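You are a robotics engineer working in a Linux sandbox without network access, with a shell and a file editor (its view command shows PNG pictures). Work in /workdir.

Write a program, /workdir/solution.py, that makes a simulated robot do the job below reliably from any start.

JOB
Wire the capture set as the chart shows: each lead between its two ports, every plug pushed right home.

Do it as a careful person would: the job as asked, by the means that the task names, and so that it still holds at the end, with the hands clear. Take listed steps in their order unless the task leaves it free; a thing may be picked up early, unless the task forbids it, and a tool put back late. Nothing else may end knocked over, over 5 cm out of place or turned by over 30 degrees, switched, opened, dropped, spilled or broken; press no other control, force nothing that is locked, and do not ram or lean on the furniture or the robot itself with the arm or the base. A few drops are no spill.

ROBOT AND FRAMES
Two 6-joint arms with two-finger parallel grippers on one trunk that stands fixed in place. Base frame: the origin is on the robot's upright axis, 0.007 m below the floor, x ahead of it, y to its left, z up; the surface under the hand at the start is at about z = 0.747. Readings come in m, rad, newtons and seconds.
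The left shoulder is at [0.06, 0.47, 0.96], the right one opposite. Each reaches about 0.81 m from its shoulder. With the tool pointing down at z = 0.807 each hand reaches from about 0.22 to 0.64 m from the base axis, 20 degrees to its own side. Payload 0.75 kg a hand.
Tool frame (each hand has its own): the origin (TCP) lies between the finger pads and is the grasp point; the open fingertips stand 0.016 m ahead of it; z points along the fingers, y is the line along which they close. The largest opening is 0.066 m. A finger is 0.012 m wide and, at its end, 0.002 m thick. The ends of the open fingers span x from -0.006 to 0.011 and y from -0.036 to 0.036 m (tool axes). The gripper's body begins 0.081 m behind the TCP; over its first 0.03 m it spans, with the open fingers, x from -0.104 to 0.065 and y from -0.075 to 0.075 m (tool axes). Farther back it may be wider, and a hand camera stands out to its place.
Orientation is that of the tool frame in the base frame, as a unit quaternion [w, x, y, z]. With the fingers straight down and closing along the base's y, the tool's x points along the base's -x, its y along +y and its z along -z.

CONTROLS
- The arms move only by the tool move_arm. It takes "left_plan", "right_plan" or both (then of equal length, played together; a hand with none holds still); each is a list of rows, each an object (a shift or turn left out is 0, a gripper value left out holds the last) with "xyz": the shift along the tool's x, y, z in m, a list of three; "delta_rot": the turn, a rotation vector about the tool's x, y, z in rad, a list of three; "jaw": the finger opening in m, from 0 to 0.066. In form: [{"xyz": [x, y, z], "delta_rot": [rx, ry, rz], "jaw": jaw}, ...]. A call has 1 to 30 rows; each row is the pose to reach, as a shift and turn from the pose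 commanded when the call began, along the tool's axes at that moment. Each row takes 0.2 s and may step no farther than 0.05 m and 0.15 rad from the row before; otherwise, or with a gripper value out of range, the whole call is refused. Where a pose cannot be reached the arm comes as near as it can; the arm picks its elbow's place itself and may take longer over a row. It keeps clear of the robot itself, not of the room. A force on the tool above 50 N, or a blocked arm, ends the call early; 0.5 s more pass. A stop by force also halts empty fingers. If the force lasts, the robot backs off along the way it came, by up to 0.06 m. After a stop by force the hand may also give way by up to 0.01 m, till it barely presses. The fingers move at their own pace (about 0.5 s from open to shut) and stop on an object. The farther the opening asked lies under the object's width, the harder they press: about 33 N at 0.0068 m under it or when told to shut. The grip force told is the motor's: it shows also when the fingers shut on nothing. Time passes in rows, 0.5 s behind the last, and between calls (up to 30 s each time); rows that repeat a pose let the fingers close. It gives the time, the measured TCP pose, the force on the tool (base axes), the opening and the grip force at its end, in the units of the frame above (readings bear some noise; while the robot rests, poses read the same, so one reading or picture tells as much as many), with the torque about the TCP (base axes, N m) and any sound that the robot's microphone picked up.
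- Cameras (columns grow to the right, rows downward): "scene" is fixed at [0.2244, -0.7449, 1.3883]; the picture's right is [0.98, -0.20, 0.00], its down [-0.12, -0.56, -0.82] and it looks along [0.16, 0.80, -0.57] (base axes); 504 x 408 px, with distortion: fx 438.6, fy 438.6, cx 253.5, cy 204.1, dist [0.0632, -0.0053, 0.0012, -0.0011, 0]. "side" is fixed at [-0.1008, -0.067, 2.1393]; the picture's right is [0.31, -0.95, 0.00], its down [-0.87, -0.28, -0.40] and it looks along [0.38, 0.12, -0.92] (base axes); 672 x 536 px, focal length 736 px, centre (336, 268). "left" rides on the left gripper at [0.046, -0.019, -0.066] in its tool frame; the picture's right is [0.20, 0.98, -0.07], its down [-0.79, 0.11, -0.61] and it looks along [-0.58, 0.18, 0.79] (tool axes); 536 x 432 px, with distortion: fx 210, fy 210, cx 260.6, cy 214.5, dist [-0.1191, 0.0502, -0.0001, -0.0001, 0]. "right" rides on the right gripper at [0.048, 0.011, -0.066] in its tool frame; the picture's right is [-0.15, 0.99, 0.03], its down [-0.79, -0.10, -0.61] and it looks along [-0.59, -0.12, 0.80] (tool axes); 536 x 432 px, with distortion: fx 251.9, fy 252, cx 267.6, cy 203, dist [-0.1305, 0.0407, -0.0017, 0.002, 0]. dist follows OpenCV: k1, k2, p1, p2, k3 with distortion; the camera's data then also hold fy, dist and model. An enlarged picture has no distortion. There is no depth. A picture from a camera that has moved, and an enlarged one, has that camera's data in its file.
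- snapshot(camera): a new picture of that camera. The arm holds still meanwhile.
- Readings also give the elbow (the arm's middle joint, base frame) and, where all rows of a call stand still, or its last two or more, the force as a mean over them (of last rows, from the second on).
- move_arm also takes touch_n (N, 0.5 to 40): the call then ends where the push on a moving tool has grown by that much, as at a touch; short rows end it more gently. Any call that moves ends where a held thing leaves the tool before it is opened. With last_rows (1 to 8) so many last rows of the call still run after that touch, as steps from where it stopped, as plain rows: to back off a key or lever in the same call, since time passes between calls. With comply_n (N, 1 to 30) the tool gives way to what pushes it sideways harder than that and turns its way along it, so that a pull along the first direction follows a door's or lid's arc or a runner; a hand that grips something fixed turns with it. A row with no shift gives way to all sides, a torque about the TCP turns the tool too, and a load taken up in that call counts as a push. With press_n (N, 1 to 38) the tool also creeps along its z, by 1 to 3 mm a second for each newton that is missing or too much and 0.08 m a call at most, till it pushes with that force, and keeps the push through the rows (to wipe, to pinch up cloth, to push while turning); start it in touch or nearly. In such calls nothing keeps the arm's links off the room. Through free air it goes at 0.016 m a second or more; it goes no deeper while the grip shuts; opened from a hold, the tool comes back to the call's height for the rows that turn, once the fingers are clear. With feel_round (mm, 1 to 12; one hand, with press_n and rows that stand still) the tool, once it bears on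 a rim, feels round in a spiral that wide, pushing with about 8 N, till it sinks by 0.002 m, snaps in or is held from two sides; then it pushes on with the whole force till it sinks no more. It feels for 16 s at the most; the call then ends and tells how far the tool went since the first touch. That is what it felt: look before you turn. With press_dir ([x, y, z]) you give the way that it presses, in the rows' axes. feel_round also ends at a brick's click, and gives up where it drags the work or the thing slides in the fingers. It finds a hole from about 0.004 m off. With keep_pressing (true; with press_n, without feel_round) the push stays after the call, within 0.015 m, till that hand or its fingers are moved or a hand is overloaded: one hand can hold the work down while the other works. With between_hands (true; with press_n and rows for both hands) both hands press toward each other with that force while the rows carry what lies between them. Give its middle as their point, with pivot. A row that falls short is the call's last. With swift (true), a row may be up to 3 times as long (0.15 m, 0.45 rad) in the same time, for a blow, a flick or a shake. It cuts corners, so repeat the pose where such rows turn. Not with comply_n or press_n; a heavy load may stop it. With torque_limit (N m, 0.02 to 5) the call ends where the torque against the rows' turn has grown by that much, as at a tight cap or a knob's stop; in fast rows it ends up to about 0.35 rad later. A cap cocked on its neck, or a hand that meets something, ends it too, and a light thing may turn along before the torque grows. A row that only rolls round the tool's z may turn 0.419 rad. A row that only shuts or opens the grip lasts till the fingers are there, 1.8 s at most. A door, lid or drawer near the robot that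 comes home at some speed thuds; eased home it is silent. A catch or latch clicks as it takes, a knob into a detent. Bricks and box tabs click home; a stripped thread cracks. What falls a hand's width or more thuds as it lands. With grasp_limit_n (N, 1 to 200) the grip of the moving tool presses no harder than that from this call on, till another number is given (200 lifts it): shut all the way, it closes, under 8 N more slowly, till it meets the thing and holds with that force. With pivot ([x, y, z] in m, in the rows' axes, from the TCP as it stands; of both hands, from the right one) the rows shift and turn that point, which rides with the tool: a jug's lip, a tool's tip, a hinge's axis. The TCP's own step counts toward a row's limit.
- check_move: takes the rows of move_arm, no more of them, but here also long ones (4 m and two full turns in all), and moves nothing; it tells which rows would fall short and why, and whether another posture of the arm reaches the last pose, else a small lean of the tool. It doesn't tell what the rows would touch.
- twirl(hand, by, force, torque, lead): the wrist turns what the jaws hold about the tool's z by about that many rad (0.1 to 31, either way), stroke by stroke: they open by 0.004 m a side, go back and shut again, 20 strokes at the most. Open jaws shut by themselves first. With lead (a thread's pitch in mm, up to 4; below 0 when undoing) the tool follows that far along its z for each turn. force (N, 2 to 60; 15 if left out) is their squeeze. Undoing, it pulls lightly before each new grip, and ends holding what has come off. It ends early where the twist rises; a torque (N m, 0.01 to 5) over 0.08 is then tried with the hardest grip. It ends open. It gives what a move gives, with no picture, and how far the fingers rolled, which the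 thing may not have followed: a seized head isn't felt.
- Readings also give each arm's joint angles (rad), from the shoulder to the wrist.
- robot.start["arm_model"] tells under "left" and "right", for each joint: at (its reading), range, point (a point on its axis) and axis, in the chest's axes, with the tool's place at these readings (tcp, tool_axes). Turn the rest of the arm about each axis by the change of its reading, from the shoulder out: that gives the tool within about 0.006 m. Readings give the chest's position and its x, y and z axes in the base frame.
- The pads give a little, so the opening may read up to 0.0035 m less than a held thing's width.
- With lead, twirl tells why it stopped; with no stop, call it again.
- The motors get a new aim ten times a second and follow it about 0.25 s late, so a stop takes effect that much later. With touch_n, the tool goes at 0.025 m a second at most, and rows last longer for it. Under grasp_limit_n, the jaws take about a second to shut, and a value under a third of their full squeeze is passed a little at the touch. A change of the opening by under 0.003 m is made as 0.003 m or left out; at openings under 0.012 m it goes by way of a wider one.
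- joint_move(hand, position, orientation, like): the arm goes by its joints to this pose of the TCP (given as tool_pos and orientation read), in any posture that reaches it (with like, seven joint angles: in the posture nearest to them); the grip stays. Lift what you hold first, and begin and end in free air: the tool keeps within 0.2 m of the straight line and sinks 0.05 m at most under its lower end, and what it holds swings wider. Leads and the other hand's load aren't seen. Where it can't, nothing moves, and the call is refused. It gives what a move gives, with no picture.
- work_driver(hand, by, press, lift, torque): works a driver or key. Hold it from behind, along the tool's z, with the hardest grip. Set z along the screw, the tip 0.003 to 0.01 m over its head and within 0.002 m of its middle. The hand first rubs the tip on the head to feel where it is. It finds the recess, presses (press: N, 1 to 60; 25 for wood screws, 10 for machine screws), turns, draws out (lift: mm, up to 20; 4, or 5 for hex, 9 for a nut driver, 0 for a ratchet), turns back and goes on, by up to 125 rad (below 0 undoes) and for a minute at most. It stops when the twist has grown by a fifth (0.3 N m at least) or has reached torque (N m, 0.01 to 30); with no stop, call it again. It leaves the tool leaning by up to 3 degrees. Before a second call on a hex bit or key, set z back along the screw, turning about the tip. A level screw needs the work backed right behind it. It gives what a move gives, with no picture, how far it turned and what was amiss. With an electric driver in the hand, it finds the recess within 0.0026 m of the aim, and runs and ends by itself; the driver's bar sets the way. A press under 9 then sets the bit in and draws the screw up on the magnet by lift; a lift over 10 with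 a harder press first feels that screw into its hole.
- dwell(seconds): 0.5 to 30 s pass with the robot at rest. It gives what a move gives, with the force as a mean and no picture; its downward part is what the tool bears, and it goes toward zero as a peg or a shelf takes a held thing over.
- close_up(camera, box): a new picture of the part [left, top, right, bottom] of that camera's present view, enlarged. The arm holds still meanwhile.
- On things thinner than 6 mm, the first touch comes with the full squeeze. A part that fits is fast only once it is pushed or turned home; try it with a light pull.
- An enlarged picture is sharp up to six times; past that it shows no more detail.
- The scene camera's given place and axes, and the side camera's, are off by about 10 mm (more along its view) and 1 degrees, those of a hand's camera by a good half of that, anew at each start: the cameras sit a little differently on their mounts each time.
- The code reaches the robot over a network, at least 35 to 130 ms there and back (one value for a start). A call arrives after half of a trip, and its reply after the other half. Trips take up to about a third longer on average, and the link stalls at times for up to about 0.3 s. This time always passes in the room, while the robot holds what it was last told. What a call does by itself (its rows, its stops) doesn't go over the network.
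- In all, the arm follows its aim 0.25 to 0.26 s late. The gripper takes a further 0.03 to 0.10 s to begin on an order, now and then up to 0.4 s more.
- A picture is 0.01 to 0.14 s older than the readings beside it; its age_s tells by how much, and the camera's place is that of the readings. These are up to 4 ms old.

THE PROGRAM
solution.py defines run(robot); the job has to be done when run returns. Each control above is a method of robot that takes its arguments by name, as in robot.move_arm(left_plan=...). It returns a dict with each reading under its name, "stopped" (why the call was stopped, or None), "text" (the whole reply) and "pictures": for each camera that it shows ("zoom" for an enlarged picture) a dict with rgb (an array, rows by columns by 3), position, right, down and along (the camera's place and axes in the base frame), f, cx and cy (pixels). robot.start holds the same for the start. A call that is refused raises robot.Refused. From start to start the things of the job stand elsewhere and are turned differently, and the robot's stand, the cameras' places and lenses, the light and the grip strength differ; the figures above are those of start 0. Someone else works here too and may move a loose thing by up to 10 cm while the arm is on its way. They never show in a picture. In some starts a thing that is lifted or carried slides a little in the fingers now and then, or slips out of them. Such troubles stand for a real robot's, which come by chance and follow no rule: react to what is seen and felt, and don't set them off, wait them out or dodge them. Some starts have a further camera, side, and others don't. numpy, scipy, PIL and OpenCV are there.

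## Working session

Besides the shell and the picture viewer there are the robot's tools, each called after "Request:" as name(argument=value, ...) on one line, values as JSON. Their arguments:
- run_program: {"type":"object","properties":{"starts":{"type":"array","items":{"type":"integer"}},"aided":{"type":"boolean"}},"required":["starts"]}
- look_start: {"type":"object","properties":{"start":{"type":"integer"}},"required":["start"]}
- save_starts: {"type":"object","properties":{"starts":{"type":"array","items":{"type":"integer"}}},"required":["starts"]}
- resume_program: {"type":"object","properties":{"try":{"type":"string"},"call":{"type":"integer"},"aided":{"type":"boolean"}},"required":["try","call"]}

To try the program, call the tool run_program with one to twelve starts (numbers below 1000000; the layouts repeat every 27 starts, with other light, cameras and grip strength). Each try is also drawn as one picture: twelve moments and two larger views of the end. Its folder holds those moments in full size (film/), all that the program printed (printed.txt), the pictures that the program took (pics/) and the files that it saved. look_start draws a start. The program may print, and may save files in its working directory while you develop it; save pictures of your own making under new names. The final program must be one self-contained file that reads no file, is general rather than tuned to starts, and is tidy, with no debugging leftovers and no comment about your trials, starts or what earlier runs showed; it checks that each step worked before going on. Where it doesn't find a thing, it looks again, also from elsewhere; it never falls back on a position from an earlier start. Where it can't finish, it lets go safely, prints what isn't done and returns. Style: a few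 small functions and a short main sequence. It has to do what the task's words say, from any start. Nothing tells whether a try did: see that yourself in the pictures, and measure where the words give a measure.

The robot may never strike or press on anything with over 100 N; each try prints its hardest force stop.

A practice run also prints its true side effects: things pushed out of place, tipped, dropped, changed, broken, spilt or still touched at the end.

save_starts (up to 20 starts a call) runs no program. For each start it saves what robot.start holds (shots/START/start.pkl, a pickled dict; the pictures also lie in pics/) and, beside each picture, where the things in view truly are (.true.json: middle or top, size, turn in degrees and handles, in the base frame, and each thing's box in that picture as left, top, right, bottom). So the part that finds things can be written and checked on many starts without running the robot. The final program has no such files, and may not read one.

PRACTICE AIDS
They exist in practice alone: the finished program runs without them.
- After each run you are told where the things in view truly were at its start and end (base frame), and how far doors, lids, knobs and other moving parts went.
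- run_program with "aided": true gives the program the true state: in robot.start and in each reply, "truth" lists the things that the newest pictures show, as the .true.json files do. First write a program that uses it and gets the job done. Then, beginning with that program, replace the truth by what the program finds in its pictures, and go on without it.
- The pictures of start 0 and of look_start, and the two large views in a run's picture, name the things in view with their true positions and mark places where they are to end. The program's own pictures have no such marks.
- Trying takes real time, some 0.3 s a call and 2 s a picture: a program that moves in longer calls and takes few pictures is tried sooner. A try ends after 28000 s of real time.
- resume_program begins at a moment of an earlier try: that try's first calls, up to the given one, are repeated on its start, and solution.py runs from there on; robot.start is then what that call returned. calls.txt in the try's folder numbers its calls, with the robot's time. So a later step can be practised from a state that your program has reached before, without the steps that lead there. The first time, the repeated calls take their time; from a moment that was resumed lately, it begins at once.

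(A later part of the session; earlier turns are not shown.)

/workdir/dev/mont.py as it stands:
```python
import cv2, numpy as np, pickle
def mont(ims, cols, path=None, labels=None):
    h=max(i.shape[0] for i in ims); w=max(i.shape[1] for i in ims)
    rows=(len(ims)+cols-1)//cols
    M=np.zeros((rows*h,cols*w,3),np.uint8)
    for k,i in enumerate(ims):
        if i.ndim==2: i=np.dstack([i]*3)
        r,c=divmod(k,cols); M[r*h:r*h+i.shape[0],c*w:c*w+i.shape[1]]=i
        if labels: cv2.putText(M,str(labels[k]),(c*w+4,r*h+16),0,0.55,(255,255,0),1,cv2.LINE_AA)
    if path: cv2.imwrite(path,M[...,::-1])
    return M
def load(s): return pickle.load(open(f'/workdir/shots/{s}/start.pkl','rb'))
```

View /workdir/view/side0.png

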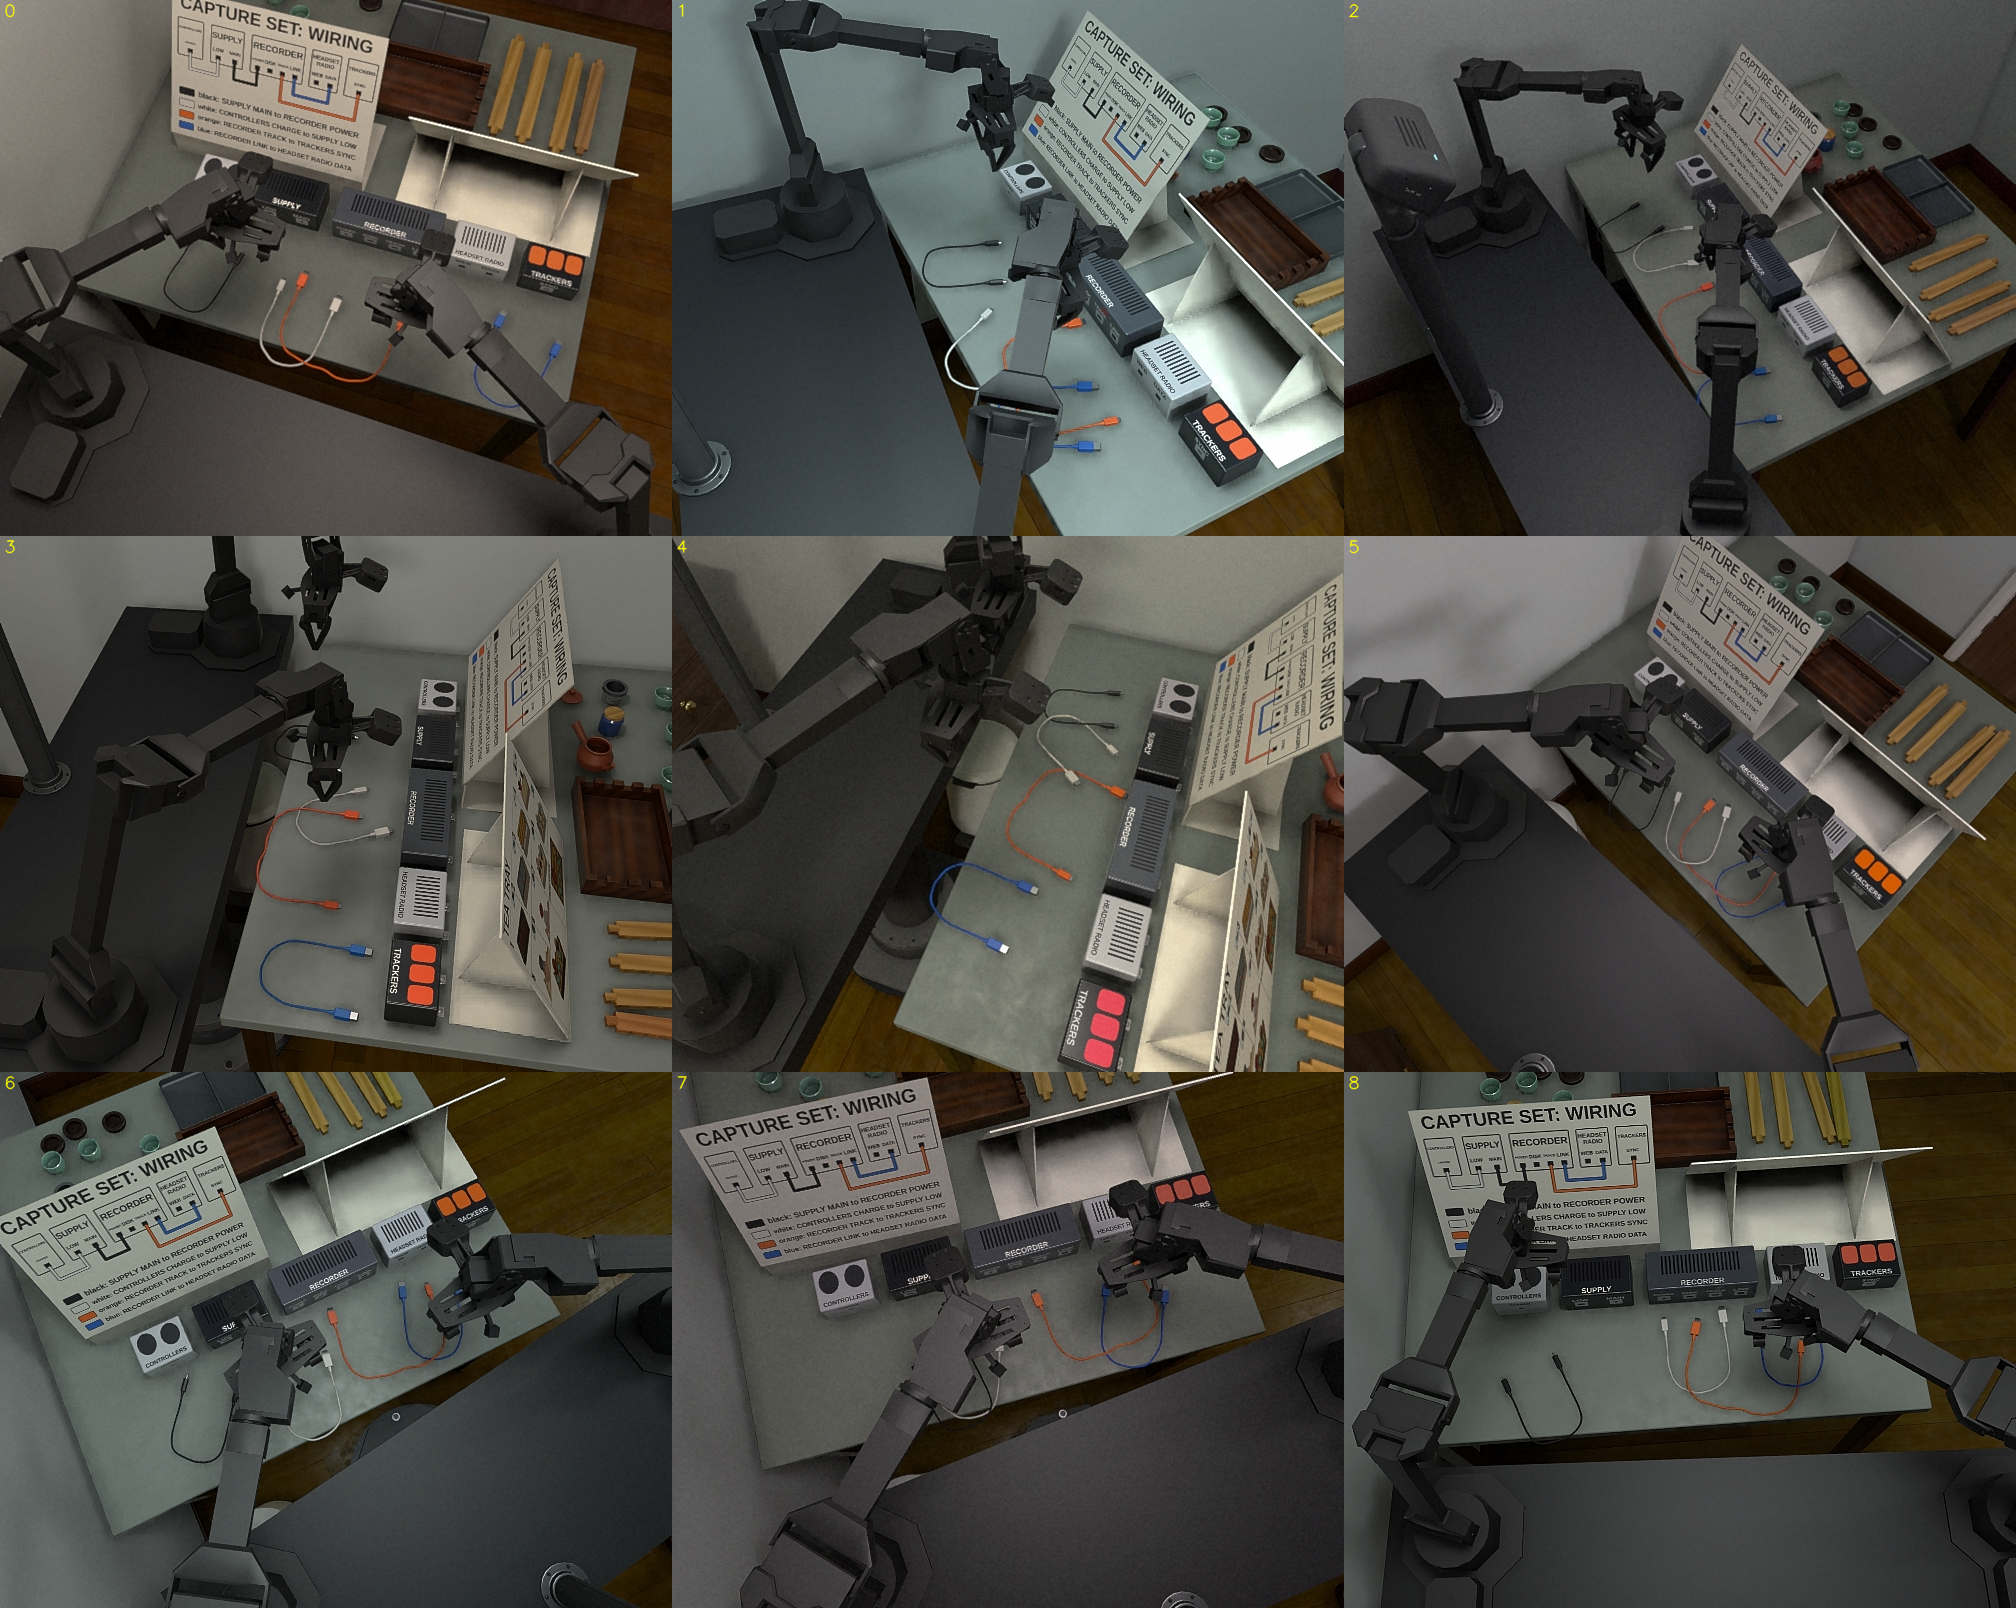

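View /workdir/view/scene0.png

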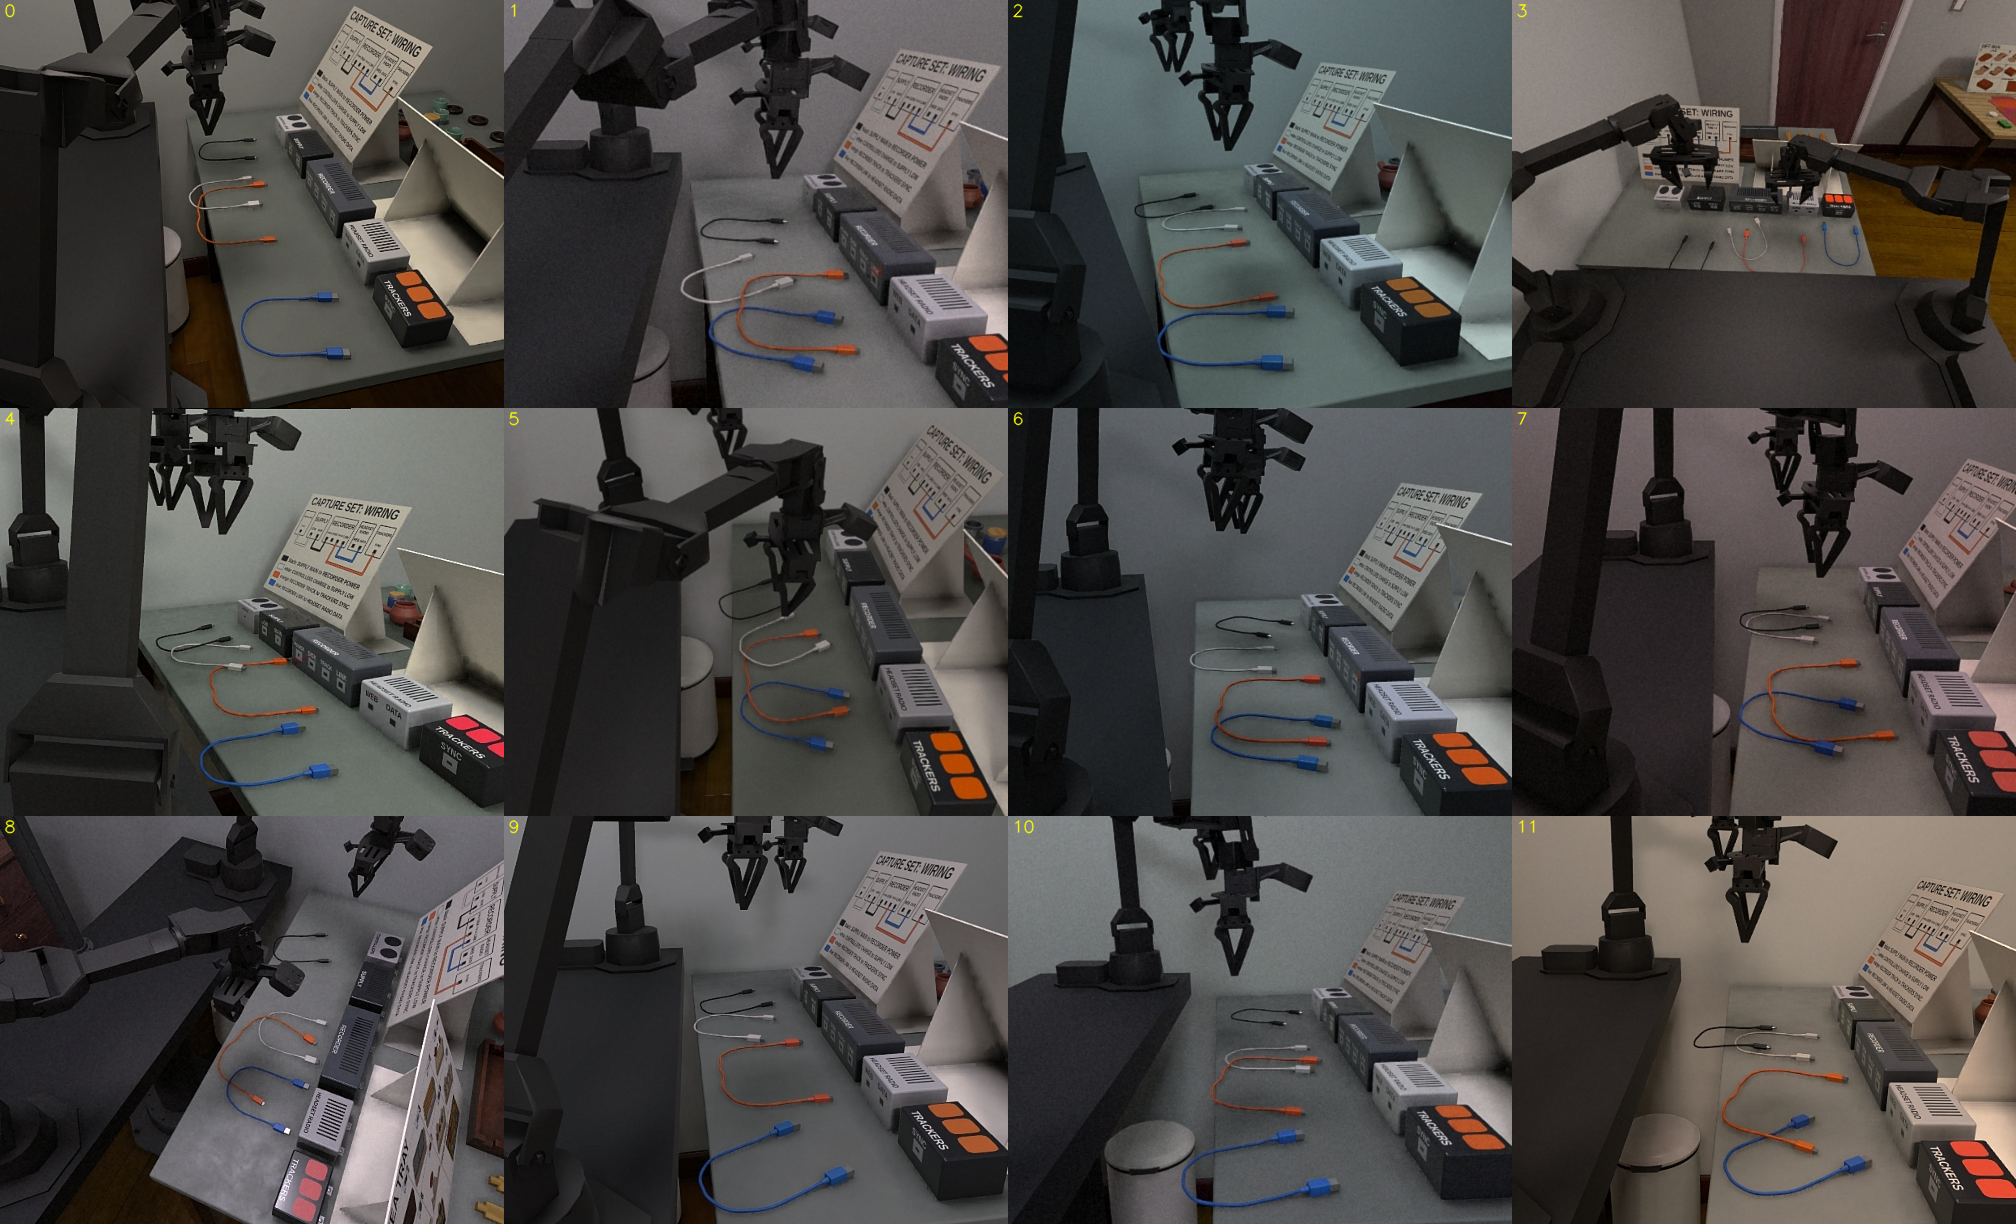

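```bash
cd /workdir/dev; python3 -c "
from mont import *
import json,glob
for s in range(27):
    T={}
    for f in glob.glob(f'../shots/{s}/pics/*.true.json'):
        for t in json.load(open(f))['things']:
            T[(t['name'],tuple(t['centre']))]=t
    st=load(s)
    print(s, 'L',np.round(st['left_tool_pos'],2),'R',np.round(st['right_tool_pos'],2), 'f',st['pictures']['left']['f'],st['pictures']['right']['f'],st['pictures']['left']['rgb'].shape, st['chest position'],st['arm_model']['left']['point'][1])
    o=''
    for k,t in sorted(T.items(),key=lambda kv:(kv[0][0],-kv[0][1][1])):
        if 'plug' in k[0]: o+=' %s(%.0f %.0f %.0f y%.0f w%.0f)'%(k[0][:3],*[1000*c for c in k[1]],t['yaw']+90,t['size'][0]*1000)
        elif 'lead' not in k[0]: o+=' %s%s y%s z%s'%(k[0][:6],k[1][:2],t.get('yaw'),t['foot_top_z'][0])
    print('  ',o)
"
```

```text
0 L [0.33 0.25 1.05] R [ 0.28 -0.06  1.06] f 210.0 251.9 (432, 536, 3) [0.0, -0.0, 0.9599] [0.06, 0.47, 0.0]
    bla(444 443 753 y-9 w12) bla(426 335 753 y-9 w12) blu(464 -209 753 y-11 w15) blu(440 -327 753 y-11 w15) ora(422 194 752 y-3 w17) ora(398 -24 751 y-6 w12) whi(396 231 751 y-2 w12) whi(391 112 752 y-4 w17) wiring(0.737, 0.354) y-89.0 z0.747
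1 L [0.38 0.35 1.01] R [0.35 0.01 0.97] f 201.7 226.2 (432, 536, 3) [0.0001, -0.0001, 0.96] [0.06, 0.47, 0.0]
    bla(391 385 736 y-15 w12) bla(362 279 736 y-15 w12) blu(429 -11 737 y-21 w15) blu(381 -121 737 y-23 w15) ora(468 128 735 y-6 w17) ora(440 -90 734 y-7 w12) tea tr(0.735, -0.049) y96.0 z0.73 whi(316 208 734 y30 w12) whi(377 105 735 y31 w17) wiring(0.677, 0.443) y-84.0 z0.73
2 L [0.34 0.24 1.07] R [ 0.34 -0.09  0.99] f 210.3 240.3 (432, 536, 3) [-0.0001, -0.0001, 0.96] [0.06, 0.47, 0.0]
    bla(391 391 751 y6 w12) bla(402 282 751 y6 w12) blu(368 -212 752 y-25 w15) blu(317 -321 752 y-25 w15) ora(401 56 750 y-7 w17) ora(372 -162 749 y-7 w12) tea tr(0.683, -0.212) y84.0 z0.745 whi(468 245 749 y-27 w12) whi(414 138 750 y-27 w17) wiring(0.732, 0.298) y-95.0 z0.745
3 L [0.3  0.18 1.08] R [ 0.34 -0.08  0.97] f 236.2 239.4 (432, 536, 3) [0.0001, 0.0, 0.9599] [0.06, 0.47, 0.0]
    bla(345 288 740 y-14 w12) bla(318 182 740 y-14 w12) blu(415 -256 740 y-7 w15) blu(401 -375 740 y-7 w15) ora(373 53 739 y-4 w17) ora(356 -166 738 y-4 w13) tea tr(0.676, -0.17) y86.0 z0.734 whi(383 123 738 y19 w13) whi(436 14 739 y22 w17)
4 L [0.26 0.12 1.08] R [ 0.28 -0.08  1.07] f 201.2 288.1 (432, 536, 3) [0.0001, 0.0001, 0.9601] [0.06, 0.47, 0.0]
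    bla(428 420 741 y14 w12) bla(439 317 741 y12 w12) blu(390 -113 741 y-7 w15) blu(375 -232 741 y-7 w15) ora(499 149 740 y-14 w17) ora(447 -65 739 y-14 w13) whi(462 255 739 y-36 w13) whi(401 154 740 y-37 w17)
5 L [0.3  0.19 1.11] R [ 0.35 -0.07  0.98] f 190.5 252.3 (432, 536, 3) [0.0, 0.0001, 0.96] [0.06, 0.47, 0.0]
    bla(384 345 745 y21 w12) bla(423 242 745 y21 w12) blu(452 -58 745 y-27 w15) blu(394 -163 745 y-24 w15) ora(445 124 744 y1 w17) ora(446 -97 743 y5 w13) tea tr(0.726, -0.144) y85.0 z0.739 whi(409 195 743 y24 w13) whi(460 80 744 y25 w17)
6 L [0.36 0.21 1.01] R [ 0.28 -0.07  1.05] f 197.9 216.0 (432, 536, 3) [0.0, 0.0, 0.96] [0.06, 0.47, 0.0]
    bla(501 402 743 y-44 w12) bla(424 323 743 y-44 w12) blu(421 -98 743 y-29 w15) blu(363 -203 743 y-29 w15) ora(455 62 742 y-17 w17) ora(392 -149 741 y-17 w13) whi(416 237 741 y-17 w13) whi(381 122 742 y-17 w17) wiring(0.742, 0.3) y-97.0 z0.737
7 L [0.31 0.16 1.05] R [ 0.33 -0.12  0.99] f 232.8 199.7 (432, 536, 3) [0.0002, -0.0001, 0.9599] [0.06, 0.47, 0.0]
    bla(371 288 752 y3 w12) bla(383 177 752 y5 w12) blu(389 -131 753 y-29 w15) blu(331 -236 753 y-28 w15) ora(420 8 751 y0 w17) ora(420 -212 751 y0 w13) tea tr(0.683, -0.208) y83.0 z0.746 whi(413 223 751 y-25 w13) whi(361 114 751 y-22 w17)
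8 L [0.45 0.33 1.03] R [ 0.34 -0.09  0.99] f 226.9 221.3 (432, 536, 3) [-0.0001, 0.0001, 0.9598] [0.06, 0.47, 0.0]
    bla(350 430 755 y25 w12) bla(396 330 755 y25 w12) blu(483 -78 756 y1 w15) blu(484 -198 756 y1 w15) ora(458 52 754 y-14 w17) ora(410 -158 754 y-9 w13) tea tr(0.736, -0.16) y92.0 z0.749 whi(466 115 754 y4 w13) whi(482 -4 754 y6 w17) wiring(0.709, 0.334) y-88.0 z0.749
9 L [0.43 0.36 1.03] R [ 0.29 -0.03  1.06] f 224.5 245.2 (432, 536, 3) [0.0001, 0.0001, 0.96] [0.06, 0.47, 0.0]
    bla(339 453 747 y20 w12) bla(377 349 747 y20 w12) blu(327 -177 747 y23 w15) blu(373 -287 747 y23 w15) ora(395 121 746 y1 w17) ora(399 -99 745 y1 w13) whi(367 265 745 y-22 w13) whi(321 154 746 y-22 w17) wiring(0.664, 0.352) y-89.0 z0.741
10 L [0.29 0.2  1.11] R [ 0.35 -0.07  0.98] f 227.6 210.6 (432, 536, 3) [-0.0001, 0.0, 0.96] [0.06, 0.47, 0.0]
    bla(466 476 751 y-25 w12) bla(420 376 751 y-25 w12) blu(417 -168 751 y16 w15) blu(449 -284 751 y16 w15) ora(477 127 750 y-13 w17) ora(429 -87 749 y-13 w13) whi(462 201 749 y-1 w13) whi(458 82 750 y-8 w17)
11 L [0.3  0.19 1.12] R [ 0.34 -0.08  1.04] f 199.3 219.7 (432, 536, 3) [0.0002, 0.0001, 0.9602] [0.06, 0.47, 0.0]
    bla(393 286 750 y-7 w12) bla(374 175 751 y-10 w12) blu(421 -120 751 y33 w15) blu(480 -230 751 y28 w15) ora(501 31 749 y-23 w17) ora(417 -185 749 y-29 w13) whi(487 238 749 y-16 w13) whi(455 122 749 y-16 w17)
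12 L [0.35 0.22 1.06] R [ 0.29 -0.02  1.04] f 243.2 227.0 (432, 536, 3) [-0.0001, 0.0, 0.9598] [0.06, 0.47, 0.0]
    bla(539 364 742 y-8 w12) bla(525 254 742 y-7 w12) blu(417 -171 742 y-11 w15) blu(395 -289 742 y-10 w15) ora(535 175 741 y-23 w17) ora(446 -26 740 y-25 w12) whi(427 181 741 y-4 w12) whi(427 65 741 y-3 w17)
13 L [0.37 0.36 1.07] R [ 0.35 -0.03  0.98] f 191.4 227.2 (432, 536, 3) [0.0001, 0.0, 0.9601] [0.06, 0.47, 0.0]
    bla(369 522 742 y15 w12) bla(397 416 742 y15 w12) blu(374 -180 742 y-31 w15) blu(312 -282 742 y-31 w15) ora(390 108 741 y-9 w17) ora(356 -109 740 y-9 w12) tea tr(0.663, -0.113) y89.0 z0.736 whi(381 290 740 y7 w12) whi(396 171 741 y7 w17) wiring(0.661, 0.382) y-91.0 z0.736
14 L [0.35 0.23 1.04] R [ 0.28 -0.06  1.05] f 232.0 204.6 (432, 536, 3) [0.0, -0.0, 0.9598] [0.06, 0.47, 0.0]
    bla(452 438 739 y-17 w12) bla(420 333 739 y-17 w12) blu(410 -207 740 y-27 w15) blu(357 -314 740 y-27 w15) ora(472 44 738 y4 w17) ora(485 -176 738 y4 w12) whi(345 230 738 y20 w12) whi(387 118 738 y20 w17) wiring(0.713, 0.348) y-89.0 z0.733
15 L [0.39 0.28 1.04] R [ 0.35 -0.05  0.99] f 221.3 231.9 (432, 536, 3) [-0.0002, -0.0001, 0.9599] [0.06, 0.47, 0.0]
    bla(376 446 752 y-13 w12) bla(351 339 752 y-13 w12) blu(392 -197 752 y10 w15) blu(412 -315 752 y10 w15) ora(403 129 751 y-13 w17) ora(350 -84 750 y-14 w13) tea tr(0.699, -0.116) y93.0 z0.746 whi(409 186 750 y1 w13) whi(395 68 751 y-2 w17) wiring(0.664, 0.377) y-87.0 z0.746
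16 L [0.33 0.26 1.1 ] R [ 0.35 -0.04  1.01] f 228.9 246.9 (432, 536, 3) [0.0001, 0.0001, 0.96] [0.06, 0.47, 0.0]
    bla(341 439 749 y-7 w12) bla(328 330 749 y-7 w12) blu(405 -173 750 y2 w15) blu(410 -293 750 y2 w15) ora(395 101 748 y3 w17) ora(405 -119 748 y3 w12) tea tr(0.696, -0.124) y92.0 z0.743 whi(326 272 748 y15 w12) whi(359 157 748 y15 w17) wiring(0.678, 0.343) y-88.0 z0.743
17 L [0.39 0.33 1.04] R [ 0.35 -0.03  1.  ] f 255.6 259.9 (432, 536, 3) [-0.0001, 0.0, 0.96] [0.06, 0.47, 0.0]
    bla(356 428 743 y41 w12) bla(428 345 743 y42 w12) blu(429 -179 744 y-26 w15) blu(376 -287 744 y-26 w15) ora(457 143 742 y-1 w17) ora(453 -77 742 y-1 w13) tea tr(0.733, -0.085) y100.0 z0.737 whi(383 236 743 y-27 w13) whi(373 140 742 y-7 w17) wiring(0.674, 0.397) y-81.0 z0.737
18 L [0.39 0.26 1.04] R [ 0.34 -0.1   1.  ] f 248.2 240.4 (432, 536, 3) [0.0001, -0.0, 0.9601] [0.06, 0.47, 0.0]
    bla(349 416 747 y-11 w12) bla(328 308 747 y-11 w12) blu(373 -116 747 y-8 w15) blu(356 -235 747 y-8 w15) ora(393 156 746 y-22 w17) ora(319 -51 745 y-22 w13) tea tr(0.679, -0.18) y91.0 z0.741 whi(333 215 745 y19 w13) whi(378 101 746 y23 w17) wiring(0.664, 0.315) y-89.0 z0.741
19 L [0.34 0.25 1.08] R [ 0.35 -0.05  1.03] f 204.1 236.8 (432, 536, 3) [0.0001, -0.0002, 0.9602] [0.06, 0.47, 0.0]
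    bla(419 403 746 y-32 w12) bla(362 310 746 y-32 w12) blu(339 -202 746 y32 w15) blu(402 -304 746 y32 w15) ora(490 185 745 y-29 w17) ora(381 -6 744 y-30 w12) whi(413 255 744 y9 w12) whi(436 126 745 y6 w17) wiring(0.719, 0.348) y-88.0 z0.74
20 L [0.42 0.4  1.07] R [ 0.35 -0.02  1.01] f 251.9 246.2 (432, 536, 3) [0.0, -0.0001, 0.9601] [0.06, 0.47, 0.0]
    bla(360 479 748 y-8 w12) bla(345 369 748 y-8 w12) blu(379 -146 748 y43 w15) blu(461 -233 748 y43 w15) ora(442 178 747 y7 w17) ora(468 -41 746 y7 w12) tea tr(0.731, -0.062) y96.0 z0.742 whi(333 292 746 y2 w12) whi(340 172 747 y2 w17) wiring(0.677, 0.428) y-83.0 z0.742
21 L [0.35 0.22 1.05] R [ 0.28 -0.08  1.06] f 222.8 235.1 (432, 536, 3) [0.0, 0.0001, 0.9602] [0.06, 0.47, 0.0]
    bla(372 415 746 y18 w12) bla(406 311 746 y18 w12) blu(417 -263 746 y-23 w15) blu(370 -373 746 y-23 w15) ora(360 113 745 y-3 w17) ora(348 -106 744 y-3 w13) whi(377 194 744 y-2 w13) whi(373 74 745 y-2 w17) wiring(0.664, 0.29) y-91.0 z0.74
22 L [0.3  0.35 1.11] R [0.29 0.01 0.98] f 207.1 262.4 (432, 536, 3) [0.0001, -0.0, 0.96] [0.06, 0.47, 0.0]
    bla(360 422 747 y0 w12) bla(362 311 747 y2 w12) blu(371 -13 747 y1 w15) blu(373 -133 747 y1 w15) ora(359 266 746 y5 w17) ora(377 47 745 y6 w13) whi(432 342 745 y-2 w13) whi(425 222 746 y-4 w17)
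23 L [0.31 0.17 1.11] R [ 0.33 -0.12  1.  ] f 248.7 203.8 (432, 536, 3) [0.0001, -0.0001, 0.9601] [0.06, 0.47, 0.0]
    bla(345 361 746 y27 w12) bla(395 263 746 y27 w12) blu(420 -237 746 y-32 w15) blu(356 -339 746 y-32 w15) ora(489 84 745 y1 w17) ora(493 -136 744 y1 w12) whi(510 254 744 y-10 w12) whi(490 135 745 y-10 w17)
24 L [0.38 0.27 1.02] R [ 0.35 -0.03  0.97] f 205.0 215.3 (432, 536, 3) [-0.0001, 0.0, 0.9599] [0.06, 0.47, 0.0]
    bla(441 351 739 y-27 w12) bla(334 248 739 y-52 w12) blu(522 -196 739 y4 w15) blu(529 -316 739 y4 w15) ora(456 96 738 y7 w17) ora(481 -123 737 y7 w13) whi(377 317 737 y39 w13) whi(442 189 738 y24 w17) wiring(0.72, 0.395) y-86.0 z0.733
25 L [0.35 0.23 1.05] R [ 0.34 -0.09  0.98] f 208.9 212.5 (432, 536, 3) [-0.0, 0.0001, 0.96] [0.06, 0.47, 0.0]
    bla(355 401 747 y-15 w12) bla(326 296 747 y-15 w12) blu(507 -197 747 y-16 w15) blu(474 -313 747 y-16 w15) ora(459 67 746 y-5 w17) ora(437 -152 745 y-5 w13) tea tr(0.757, -0.12) y95.0 z0.741 whi(367 250 745 y14 w13) whi(397 134 746 y14 w17) wiring(0.709, 0.408) y-85.0 z0.741
26 L [0.41 0.28 1.02] R [ 0.35 -0.04  0.99] f 274.9 244.2 (432, 536, 3) [0.0, -0.0001, 0.96] [0.06, 0.47, 0.0]
    bla(368 336 755 y6 w12) bla(381 227 755 y6 w12) blu(352 -151 756 y27 w15) blu(406 -259 756 y27 w15) ora(508 134 754 y-34 w17) ora(382 -47 754 y-34 w13) whi(441 237 754 y24 w13) whi(497 69 754 y-10 w17) wiring(0.758, 0.366) y-91.0 z0.749
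```

View /workdir/view/side1.png

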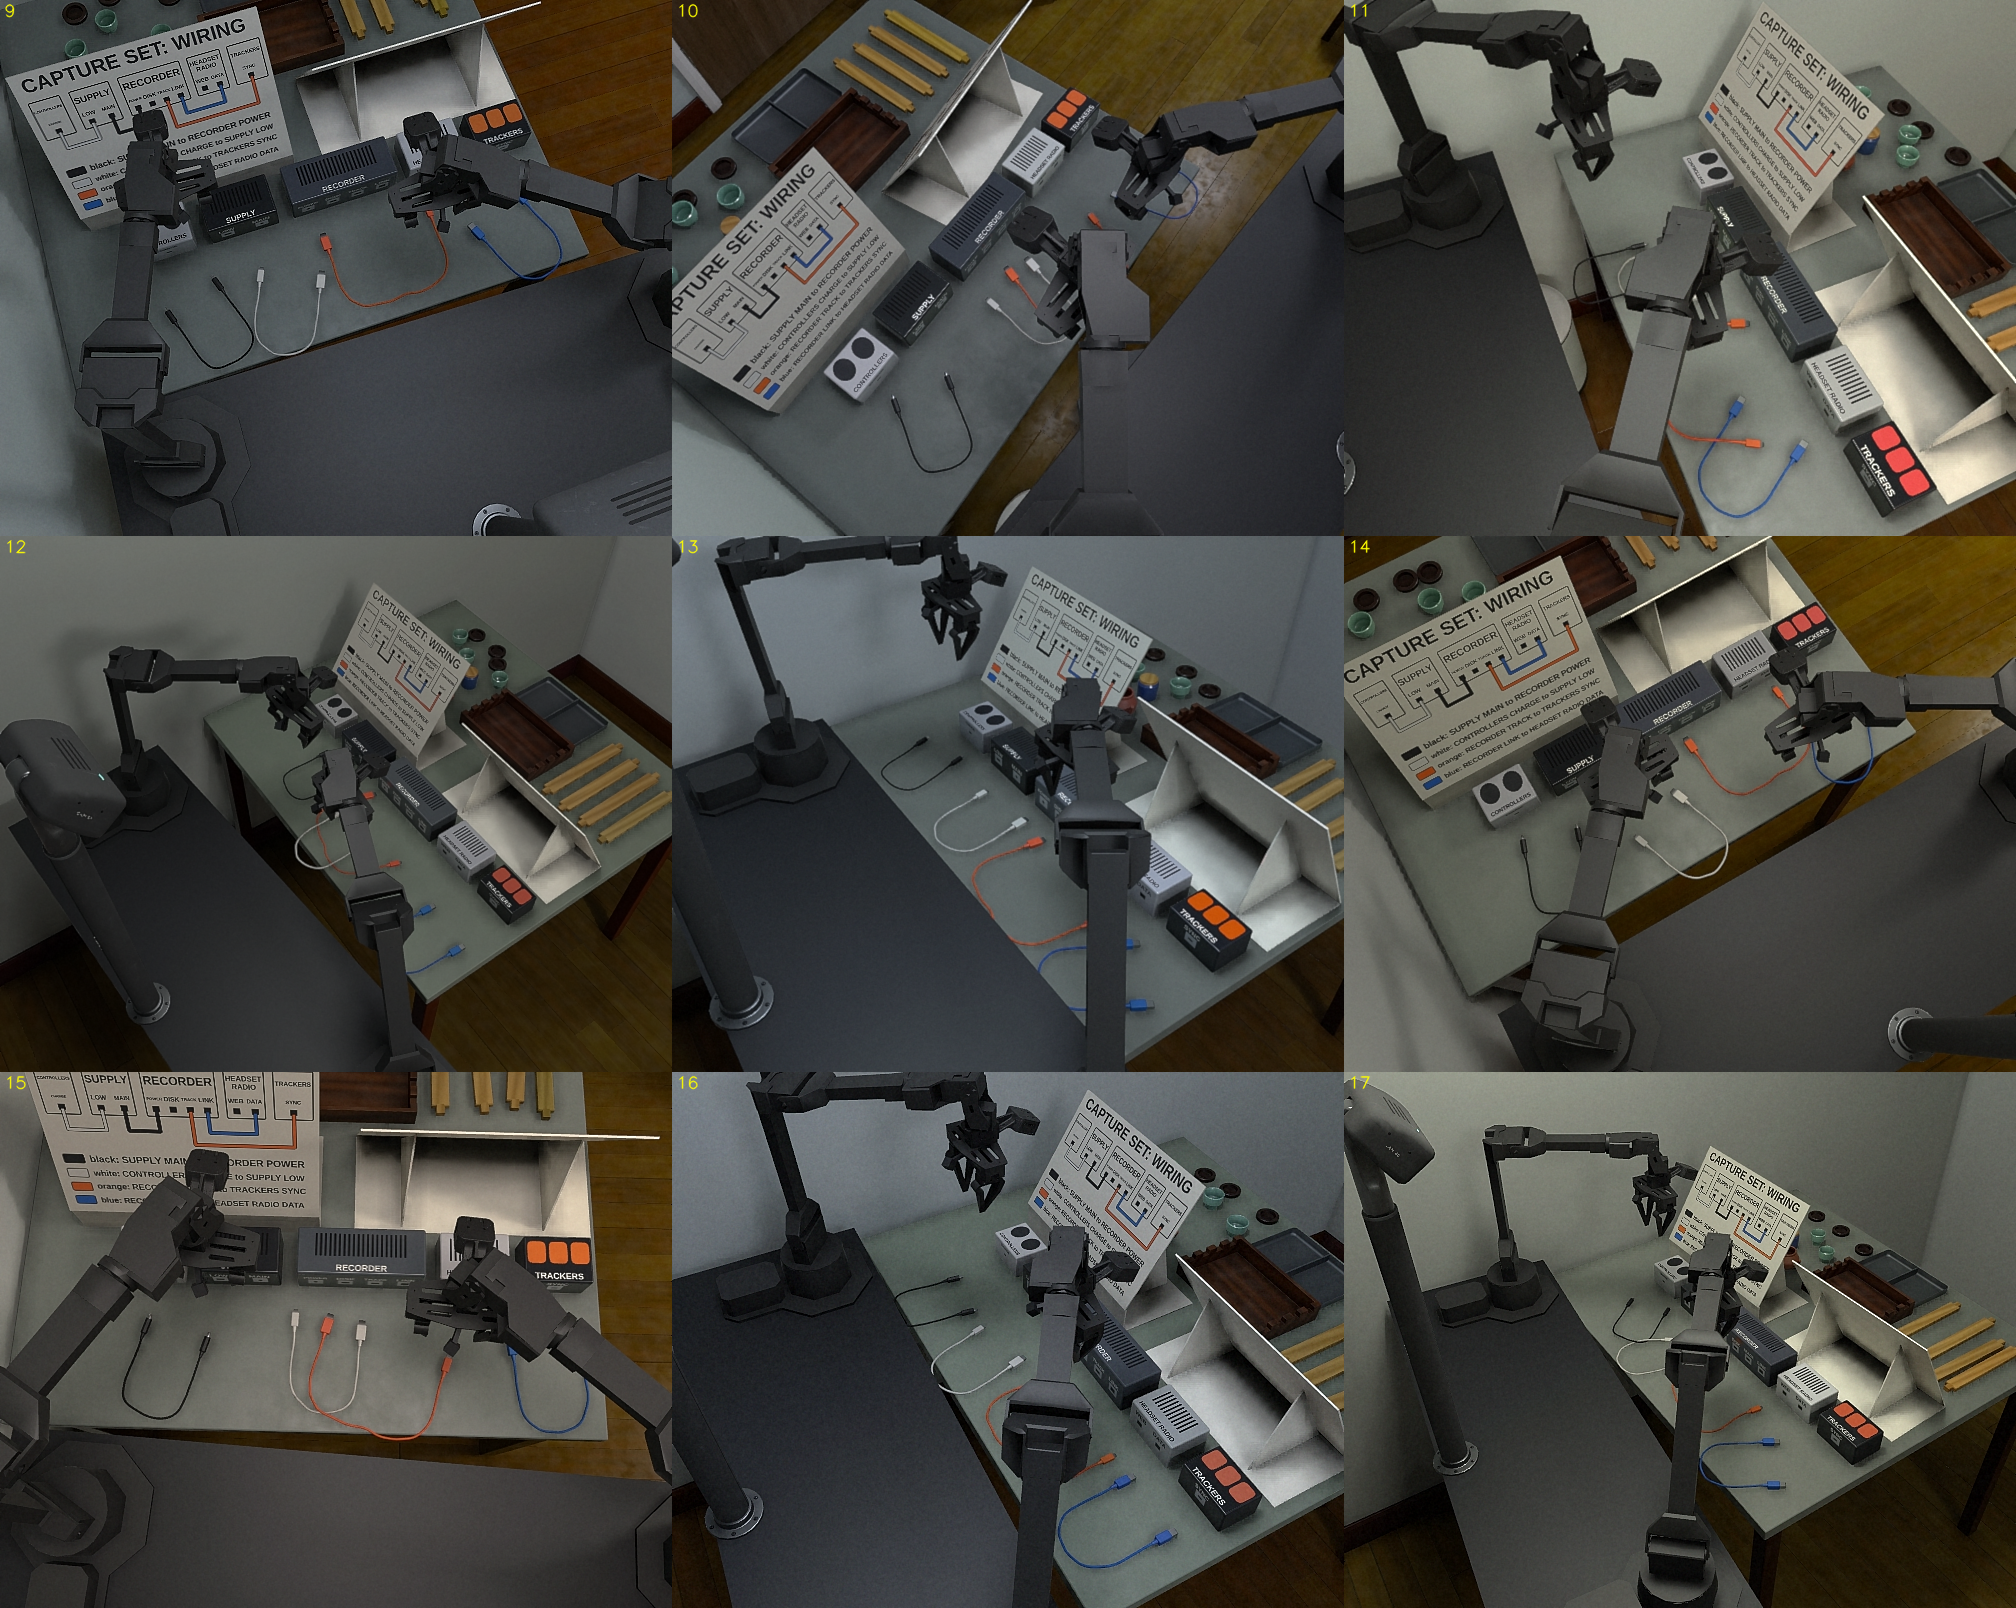

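```bash
cd /workdir; cat > solution.py <<'E'
import numpy as np, cv2, pickle, os, time
from scipy.spatial.transform import Rotation as Rot
DOWN=np.array([[-1.,0,0],[0,1,0],[0,0,-1]])
LOG=[]
def pose(r,h):
    q=r[h+'_orientation']; return np.array(r[h+'_tool_pos'],float), Rot.from_quat([q[1],q[2],q[3],q[0]]).as_matrix()
def go(robot,r,h,p,R,jaw=None,step=0.03,**kw):
    p0,R0=pose(r,h)
    d=R0.T@(np.array(p)-p0); w=Rot.from_matrix(R0.T@R).as_rotvec()
    n=int(max(1,np.ceil(np.linalg.norm(d)/step),np.ceil(np.linalg.norm(w)/0.12)))
    rows=[dict(xyz=(d*k/n).tolist(),delta_rot=(w*k/n).tolist()) for k in range(1,n+1)]
    if jaw is not None:
        for x in rows: x['jaw']=jaw
    t=time.time()
    r=robot.move_arm(**{h+'_plan':rows},**kw)
    print('move',time.time()-t,list(r['pictures']), np.round(pose(r,h)[0]-p,4))
    LOG.append(r)
    return r
def run(robot):
    print(os.getcwd(), os.listdir('.'))
    r=robot.start
    print(r.keys())
    r=go(robot,r,'left',[0.42,0.30,0.85],DOWN)
    print(r['text'])
    t=time.time(); s=robot.snapshot(camera='left'); print(time.time()-t, s['text'], s.keys()); LOG.append(s)
    t=time.time(); s=robot.close_up(camera='left',box=[0,0,536,432]); print(time.time()-t,s['text'], {k:(v if k!='rgb' else v.shape) for k,v in s['pictures']['zoom'].items()}); LOG.append(s)
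    for y in (0.42,0.27,0.1):
        r=go(robot,r,'left',[0.47,y,0.80],DOWN)
        t=time.time(); s=robot.close_up(camera='left',box=[130,130,400,330]); print(time.time()-t,{k:(v if k!='rgb' else v.shape) for k,v in s['pictures']['zoom'].items()}); LOG.append(s)
    r=go(robot,r,'left',[0.40,0.3,0.85],DOWN,jaw=0.012)
    for y in (0.02,-0.12,-0.25):
        r=go(robot,r,'right',[0.47,y,0.80],DOWN)
        s=robot.close_up(camera='right',box=[130,130,400,330]); LOG.append(s)
    r=go(robot,r,'right',[0.47,-0.21,0.80],DOWN)
    s=robot.close_up(camera='right',box=[170,50,370,250]); LOG.append(s)
    r=go(robot,r,'right',[0.40,-0.024,0.80],DOWN)
    s=robot.close_up(camera='right',box=[170,50,370,250]); LOG.append(s)
    r=go(robot,r,'right',[0.40,-0.2,0.80],DOWN,jaw=0.0)
    s=robot.close_up(camera='right',box=[170,100,370,300]); LOG.append(s)
    s=robot.close_up(camera='scene',box=[220,170,360,310]); LOG.append(s)
    pickle.dump(LOG,open('log.pkl','wb'))
E
```

```text
(no output)
```

Request:
run_program(starts=[0], aided=true)

```text
start 0: the program ran to its end; ended at 21 s after 23 calls; force stops 0; side effects: none; picture: runs/003_start0/film.png
truly, at the start (base frame, m): black lead middle [0.34, 0.405, 0.749]; black plug middle [0.444, 0.443, 0.753], turned -99.0 degrees; black plug middle [0.426, 0.335, 0.753], turned -99.0 degrees; white lead middle [0.298, 0.177, 0.748]; white plug middle [0.396, 0.231, 0.751], turned -92.0 degrees; white plug middle [0.391, 0.112, 0.752], turned -94.0 degrees; orange lead middle [0.301, 0.094, 0.749]; orange plug middle [0.422, 0.194, 0.752], turned -93.0 degrees; orange plug middle [0.398, -0.024, 0.751], turned -96.0 degrees; blue lead middle [0.355, -0.248, 0.749]; blue plug middle [0.464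, -0.209, 0.753], turned -101.0 degrees; blue plug middle [0.44, -0.327, 0.753], turned -101.0 degrees; wiring chart middle [0.737, 0.354, 0.915], turned -89.0 degrees
truly, at the end (base frame, m): black lead middle [0.34, 0.405, 0.749]; black plug middle [0.444, 0.443, 0.753], turned -99.0 degrees; black plug middle [0.426, 0.335, 0.753], turned -99.0 degrees; white lead middle [0.298, 0.177, 0.748]; white plug middle [0.396, 0.231, 0.751], turned -92.0 degrees; white plug middle [0.391, 0.112, 0.752], turned -94.0 degrees; orange lead middle [0.301, 0.094, 0.749]; orange plug middle [0.422, 0.194, 0.752], turned -93.0 degrees; orange plug middle [0.398, -0.024, 0.751], turned -96.0 degrees; blue lead middle [0.355, -0.248, 0.749]; blue plug middle [0.464, -0.209, 0.753], turned -101.0 degrees; blue plug middle [0.44, -0.327, 0.753], turned -101.0 degrees; wiring chart middle [0.737, 0.354, 0.915], turned -89.0 degrees; tea tray leaflet middle [0.753, -0.141, 0.879], turned 91.0 degrees
ft_tool_pos: [0.4216, 0.2975, 0.8556]
left_orientation: [0.003, 0.004, 1.0, -0.004]
left_force: [1.5, -0.7, 1.8]
left_moment: [0.12, 0.1, -0.03]
left_width: 0.066
left_gripper_force: 0.1
left_joint angles: [0.443, 0.323, 0.0, 1.852, 0.005, 0.958, 0.433]
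left_elbow: [0.1968, 0.4051, 1.226]
right_tool_pos: [0.2847, -0.0552, 1.0587]
right_orientation: [-0.003, 0.0, 1.0, -0.006]
right_force: [3.8, 6.1, 4.1]
right_moment: [-0.15, 0.1, -0.01]
right_width: 0.066
right_gripper_force: 0.0
right_joint angles: [1.075, 0.428, 0.0, 0.977, 0.0, 1.751, 1.075]
right_elbow: [0.145, -0.313, 1.2082]
left joints allow a turn about the tool's z of: [3.491, -2.618]
chest position: [0.0, -0.0, 0.9599]
chest axes: [[1.0, 0.0, 0.0], [0.0, 1.0, 0.0], [0.0, 0.0, 1.0]]
0.49738192558288574 taken dict_keys(['stopped', 'text', 'taken', 'truth', 'pictures'])
0.35967254638671875 0.93 times; it has an f, cx and cy of its own {'position': array([0.3751, 0.2795, 0.9194]), 'right': array([-0.1941,  0.9789,  0.064 ]), 'down': array([0.7835, 0.1154, 0.6107]), 'along': array([ 0.5904,  0.1687, -0.7893]), 'f': 196.1, 'cx': 261.9, 'cy': 215.3, 'age_s': 0.019, 'rgb': (434, 536, 3)}
move 0.9770030975341797 [] [-0.0055  0.     -0.0041]
0.6229493618011475 {'position': array([0.4193, 0.4007, 0.8607]), 'right': array([-0.202 ,  0.9765,  0.0761]), 'down': array([0.7925, 0.1173, 0.5984]), 'along': array([ 0.5754,  0.1812, -0.7976]), 'f': 390.3, 'cx': 258.7, 'cy': 185.3, 'age_s': 0.022, 'rgb': (434, 536, 3)}
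move 1.1819961071014404 [] [ 0.0002  0.0036 -0.0002]
0.5095651149749756 {'position': array([0.4242, 0.2537, 0.8645]), 'right': array([-0.2016,  0.9765,  0.076 ]), 'down': array([0.7888, 0.1157, 0.6036]), 'along': array([ 0.5807,  0.1816, -0.7936]), 'f': 390.3, 'cx': 258.7, 'cy': 185.3, 'age_s': 0.028, 'rgb': (434, 536, 3)}
move 1.1275596618652344 [] [ 0.0018  0.0016 -0.0019]
0.3932819366455078 {'position': array([0.4252, 0.0821, 0.8628]), 'right': array([-0.1983,  0.9773,  0.074 ]), 'down': array([0.7838, 0.1127, 0.6107]), 'along': array([ 0.5886,  0.1791, -0.7884]), 'f': 390.3, 'cx': 258.7, 'cy': 185.3, 'age_s': 0.044, 'rgb': (434, 536, 3)}
move 1.368962049484253 [] [-0.002  -0.0039 -0.0073]
move 1.5934820175170898 [] [-0.0461 -0.0169  0.0662]
move 1.1494386196136475 [] [-0.0031 -0.0033 -0.0201]
move 1.1002459526062012 [] [0.     0.0026 0.0025]
move 0.6537683010101318 [] [ 0.0028 -0.0014  0.0148]
move 1.2966227531433105 [] [ 0.0017 -0.0018 -0.0016]
move 1.1656599044799805 [] [-0.0017  0.0021 -0.0122]
```

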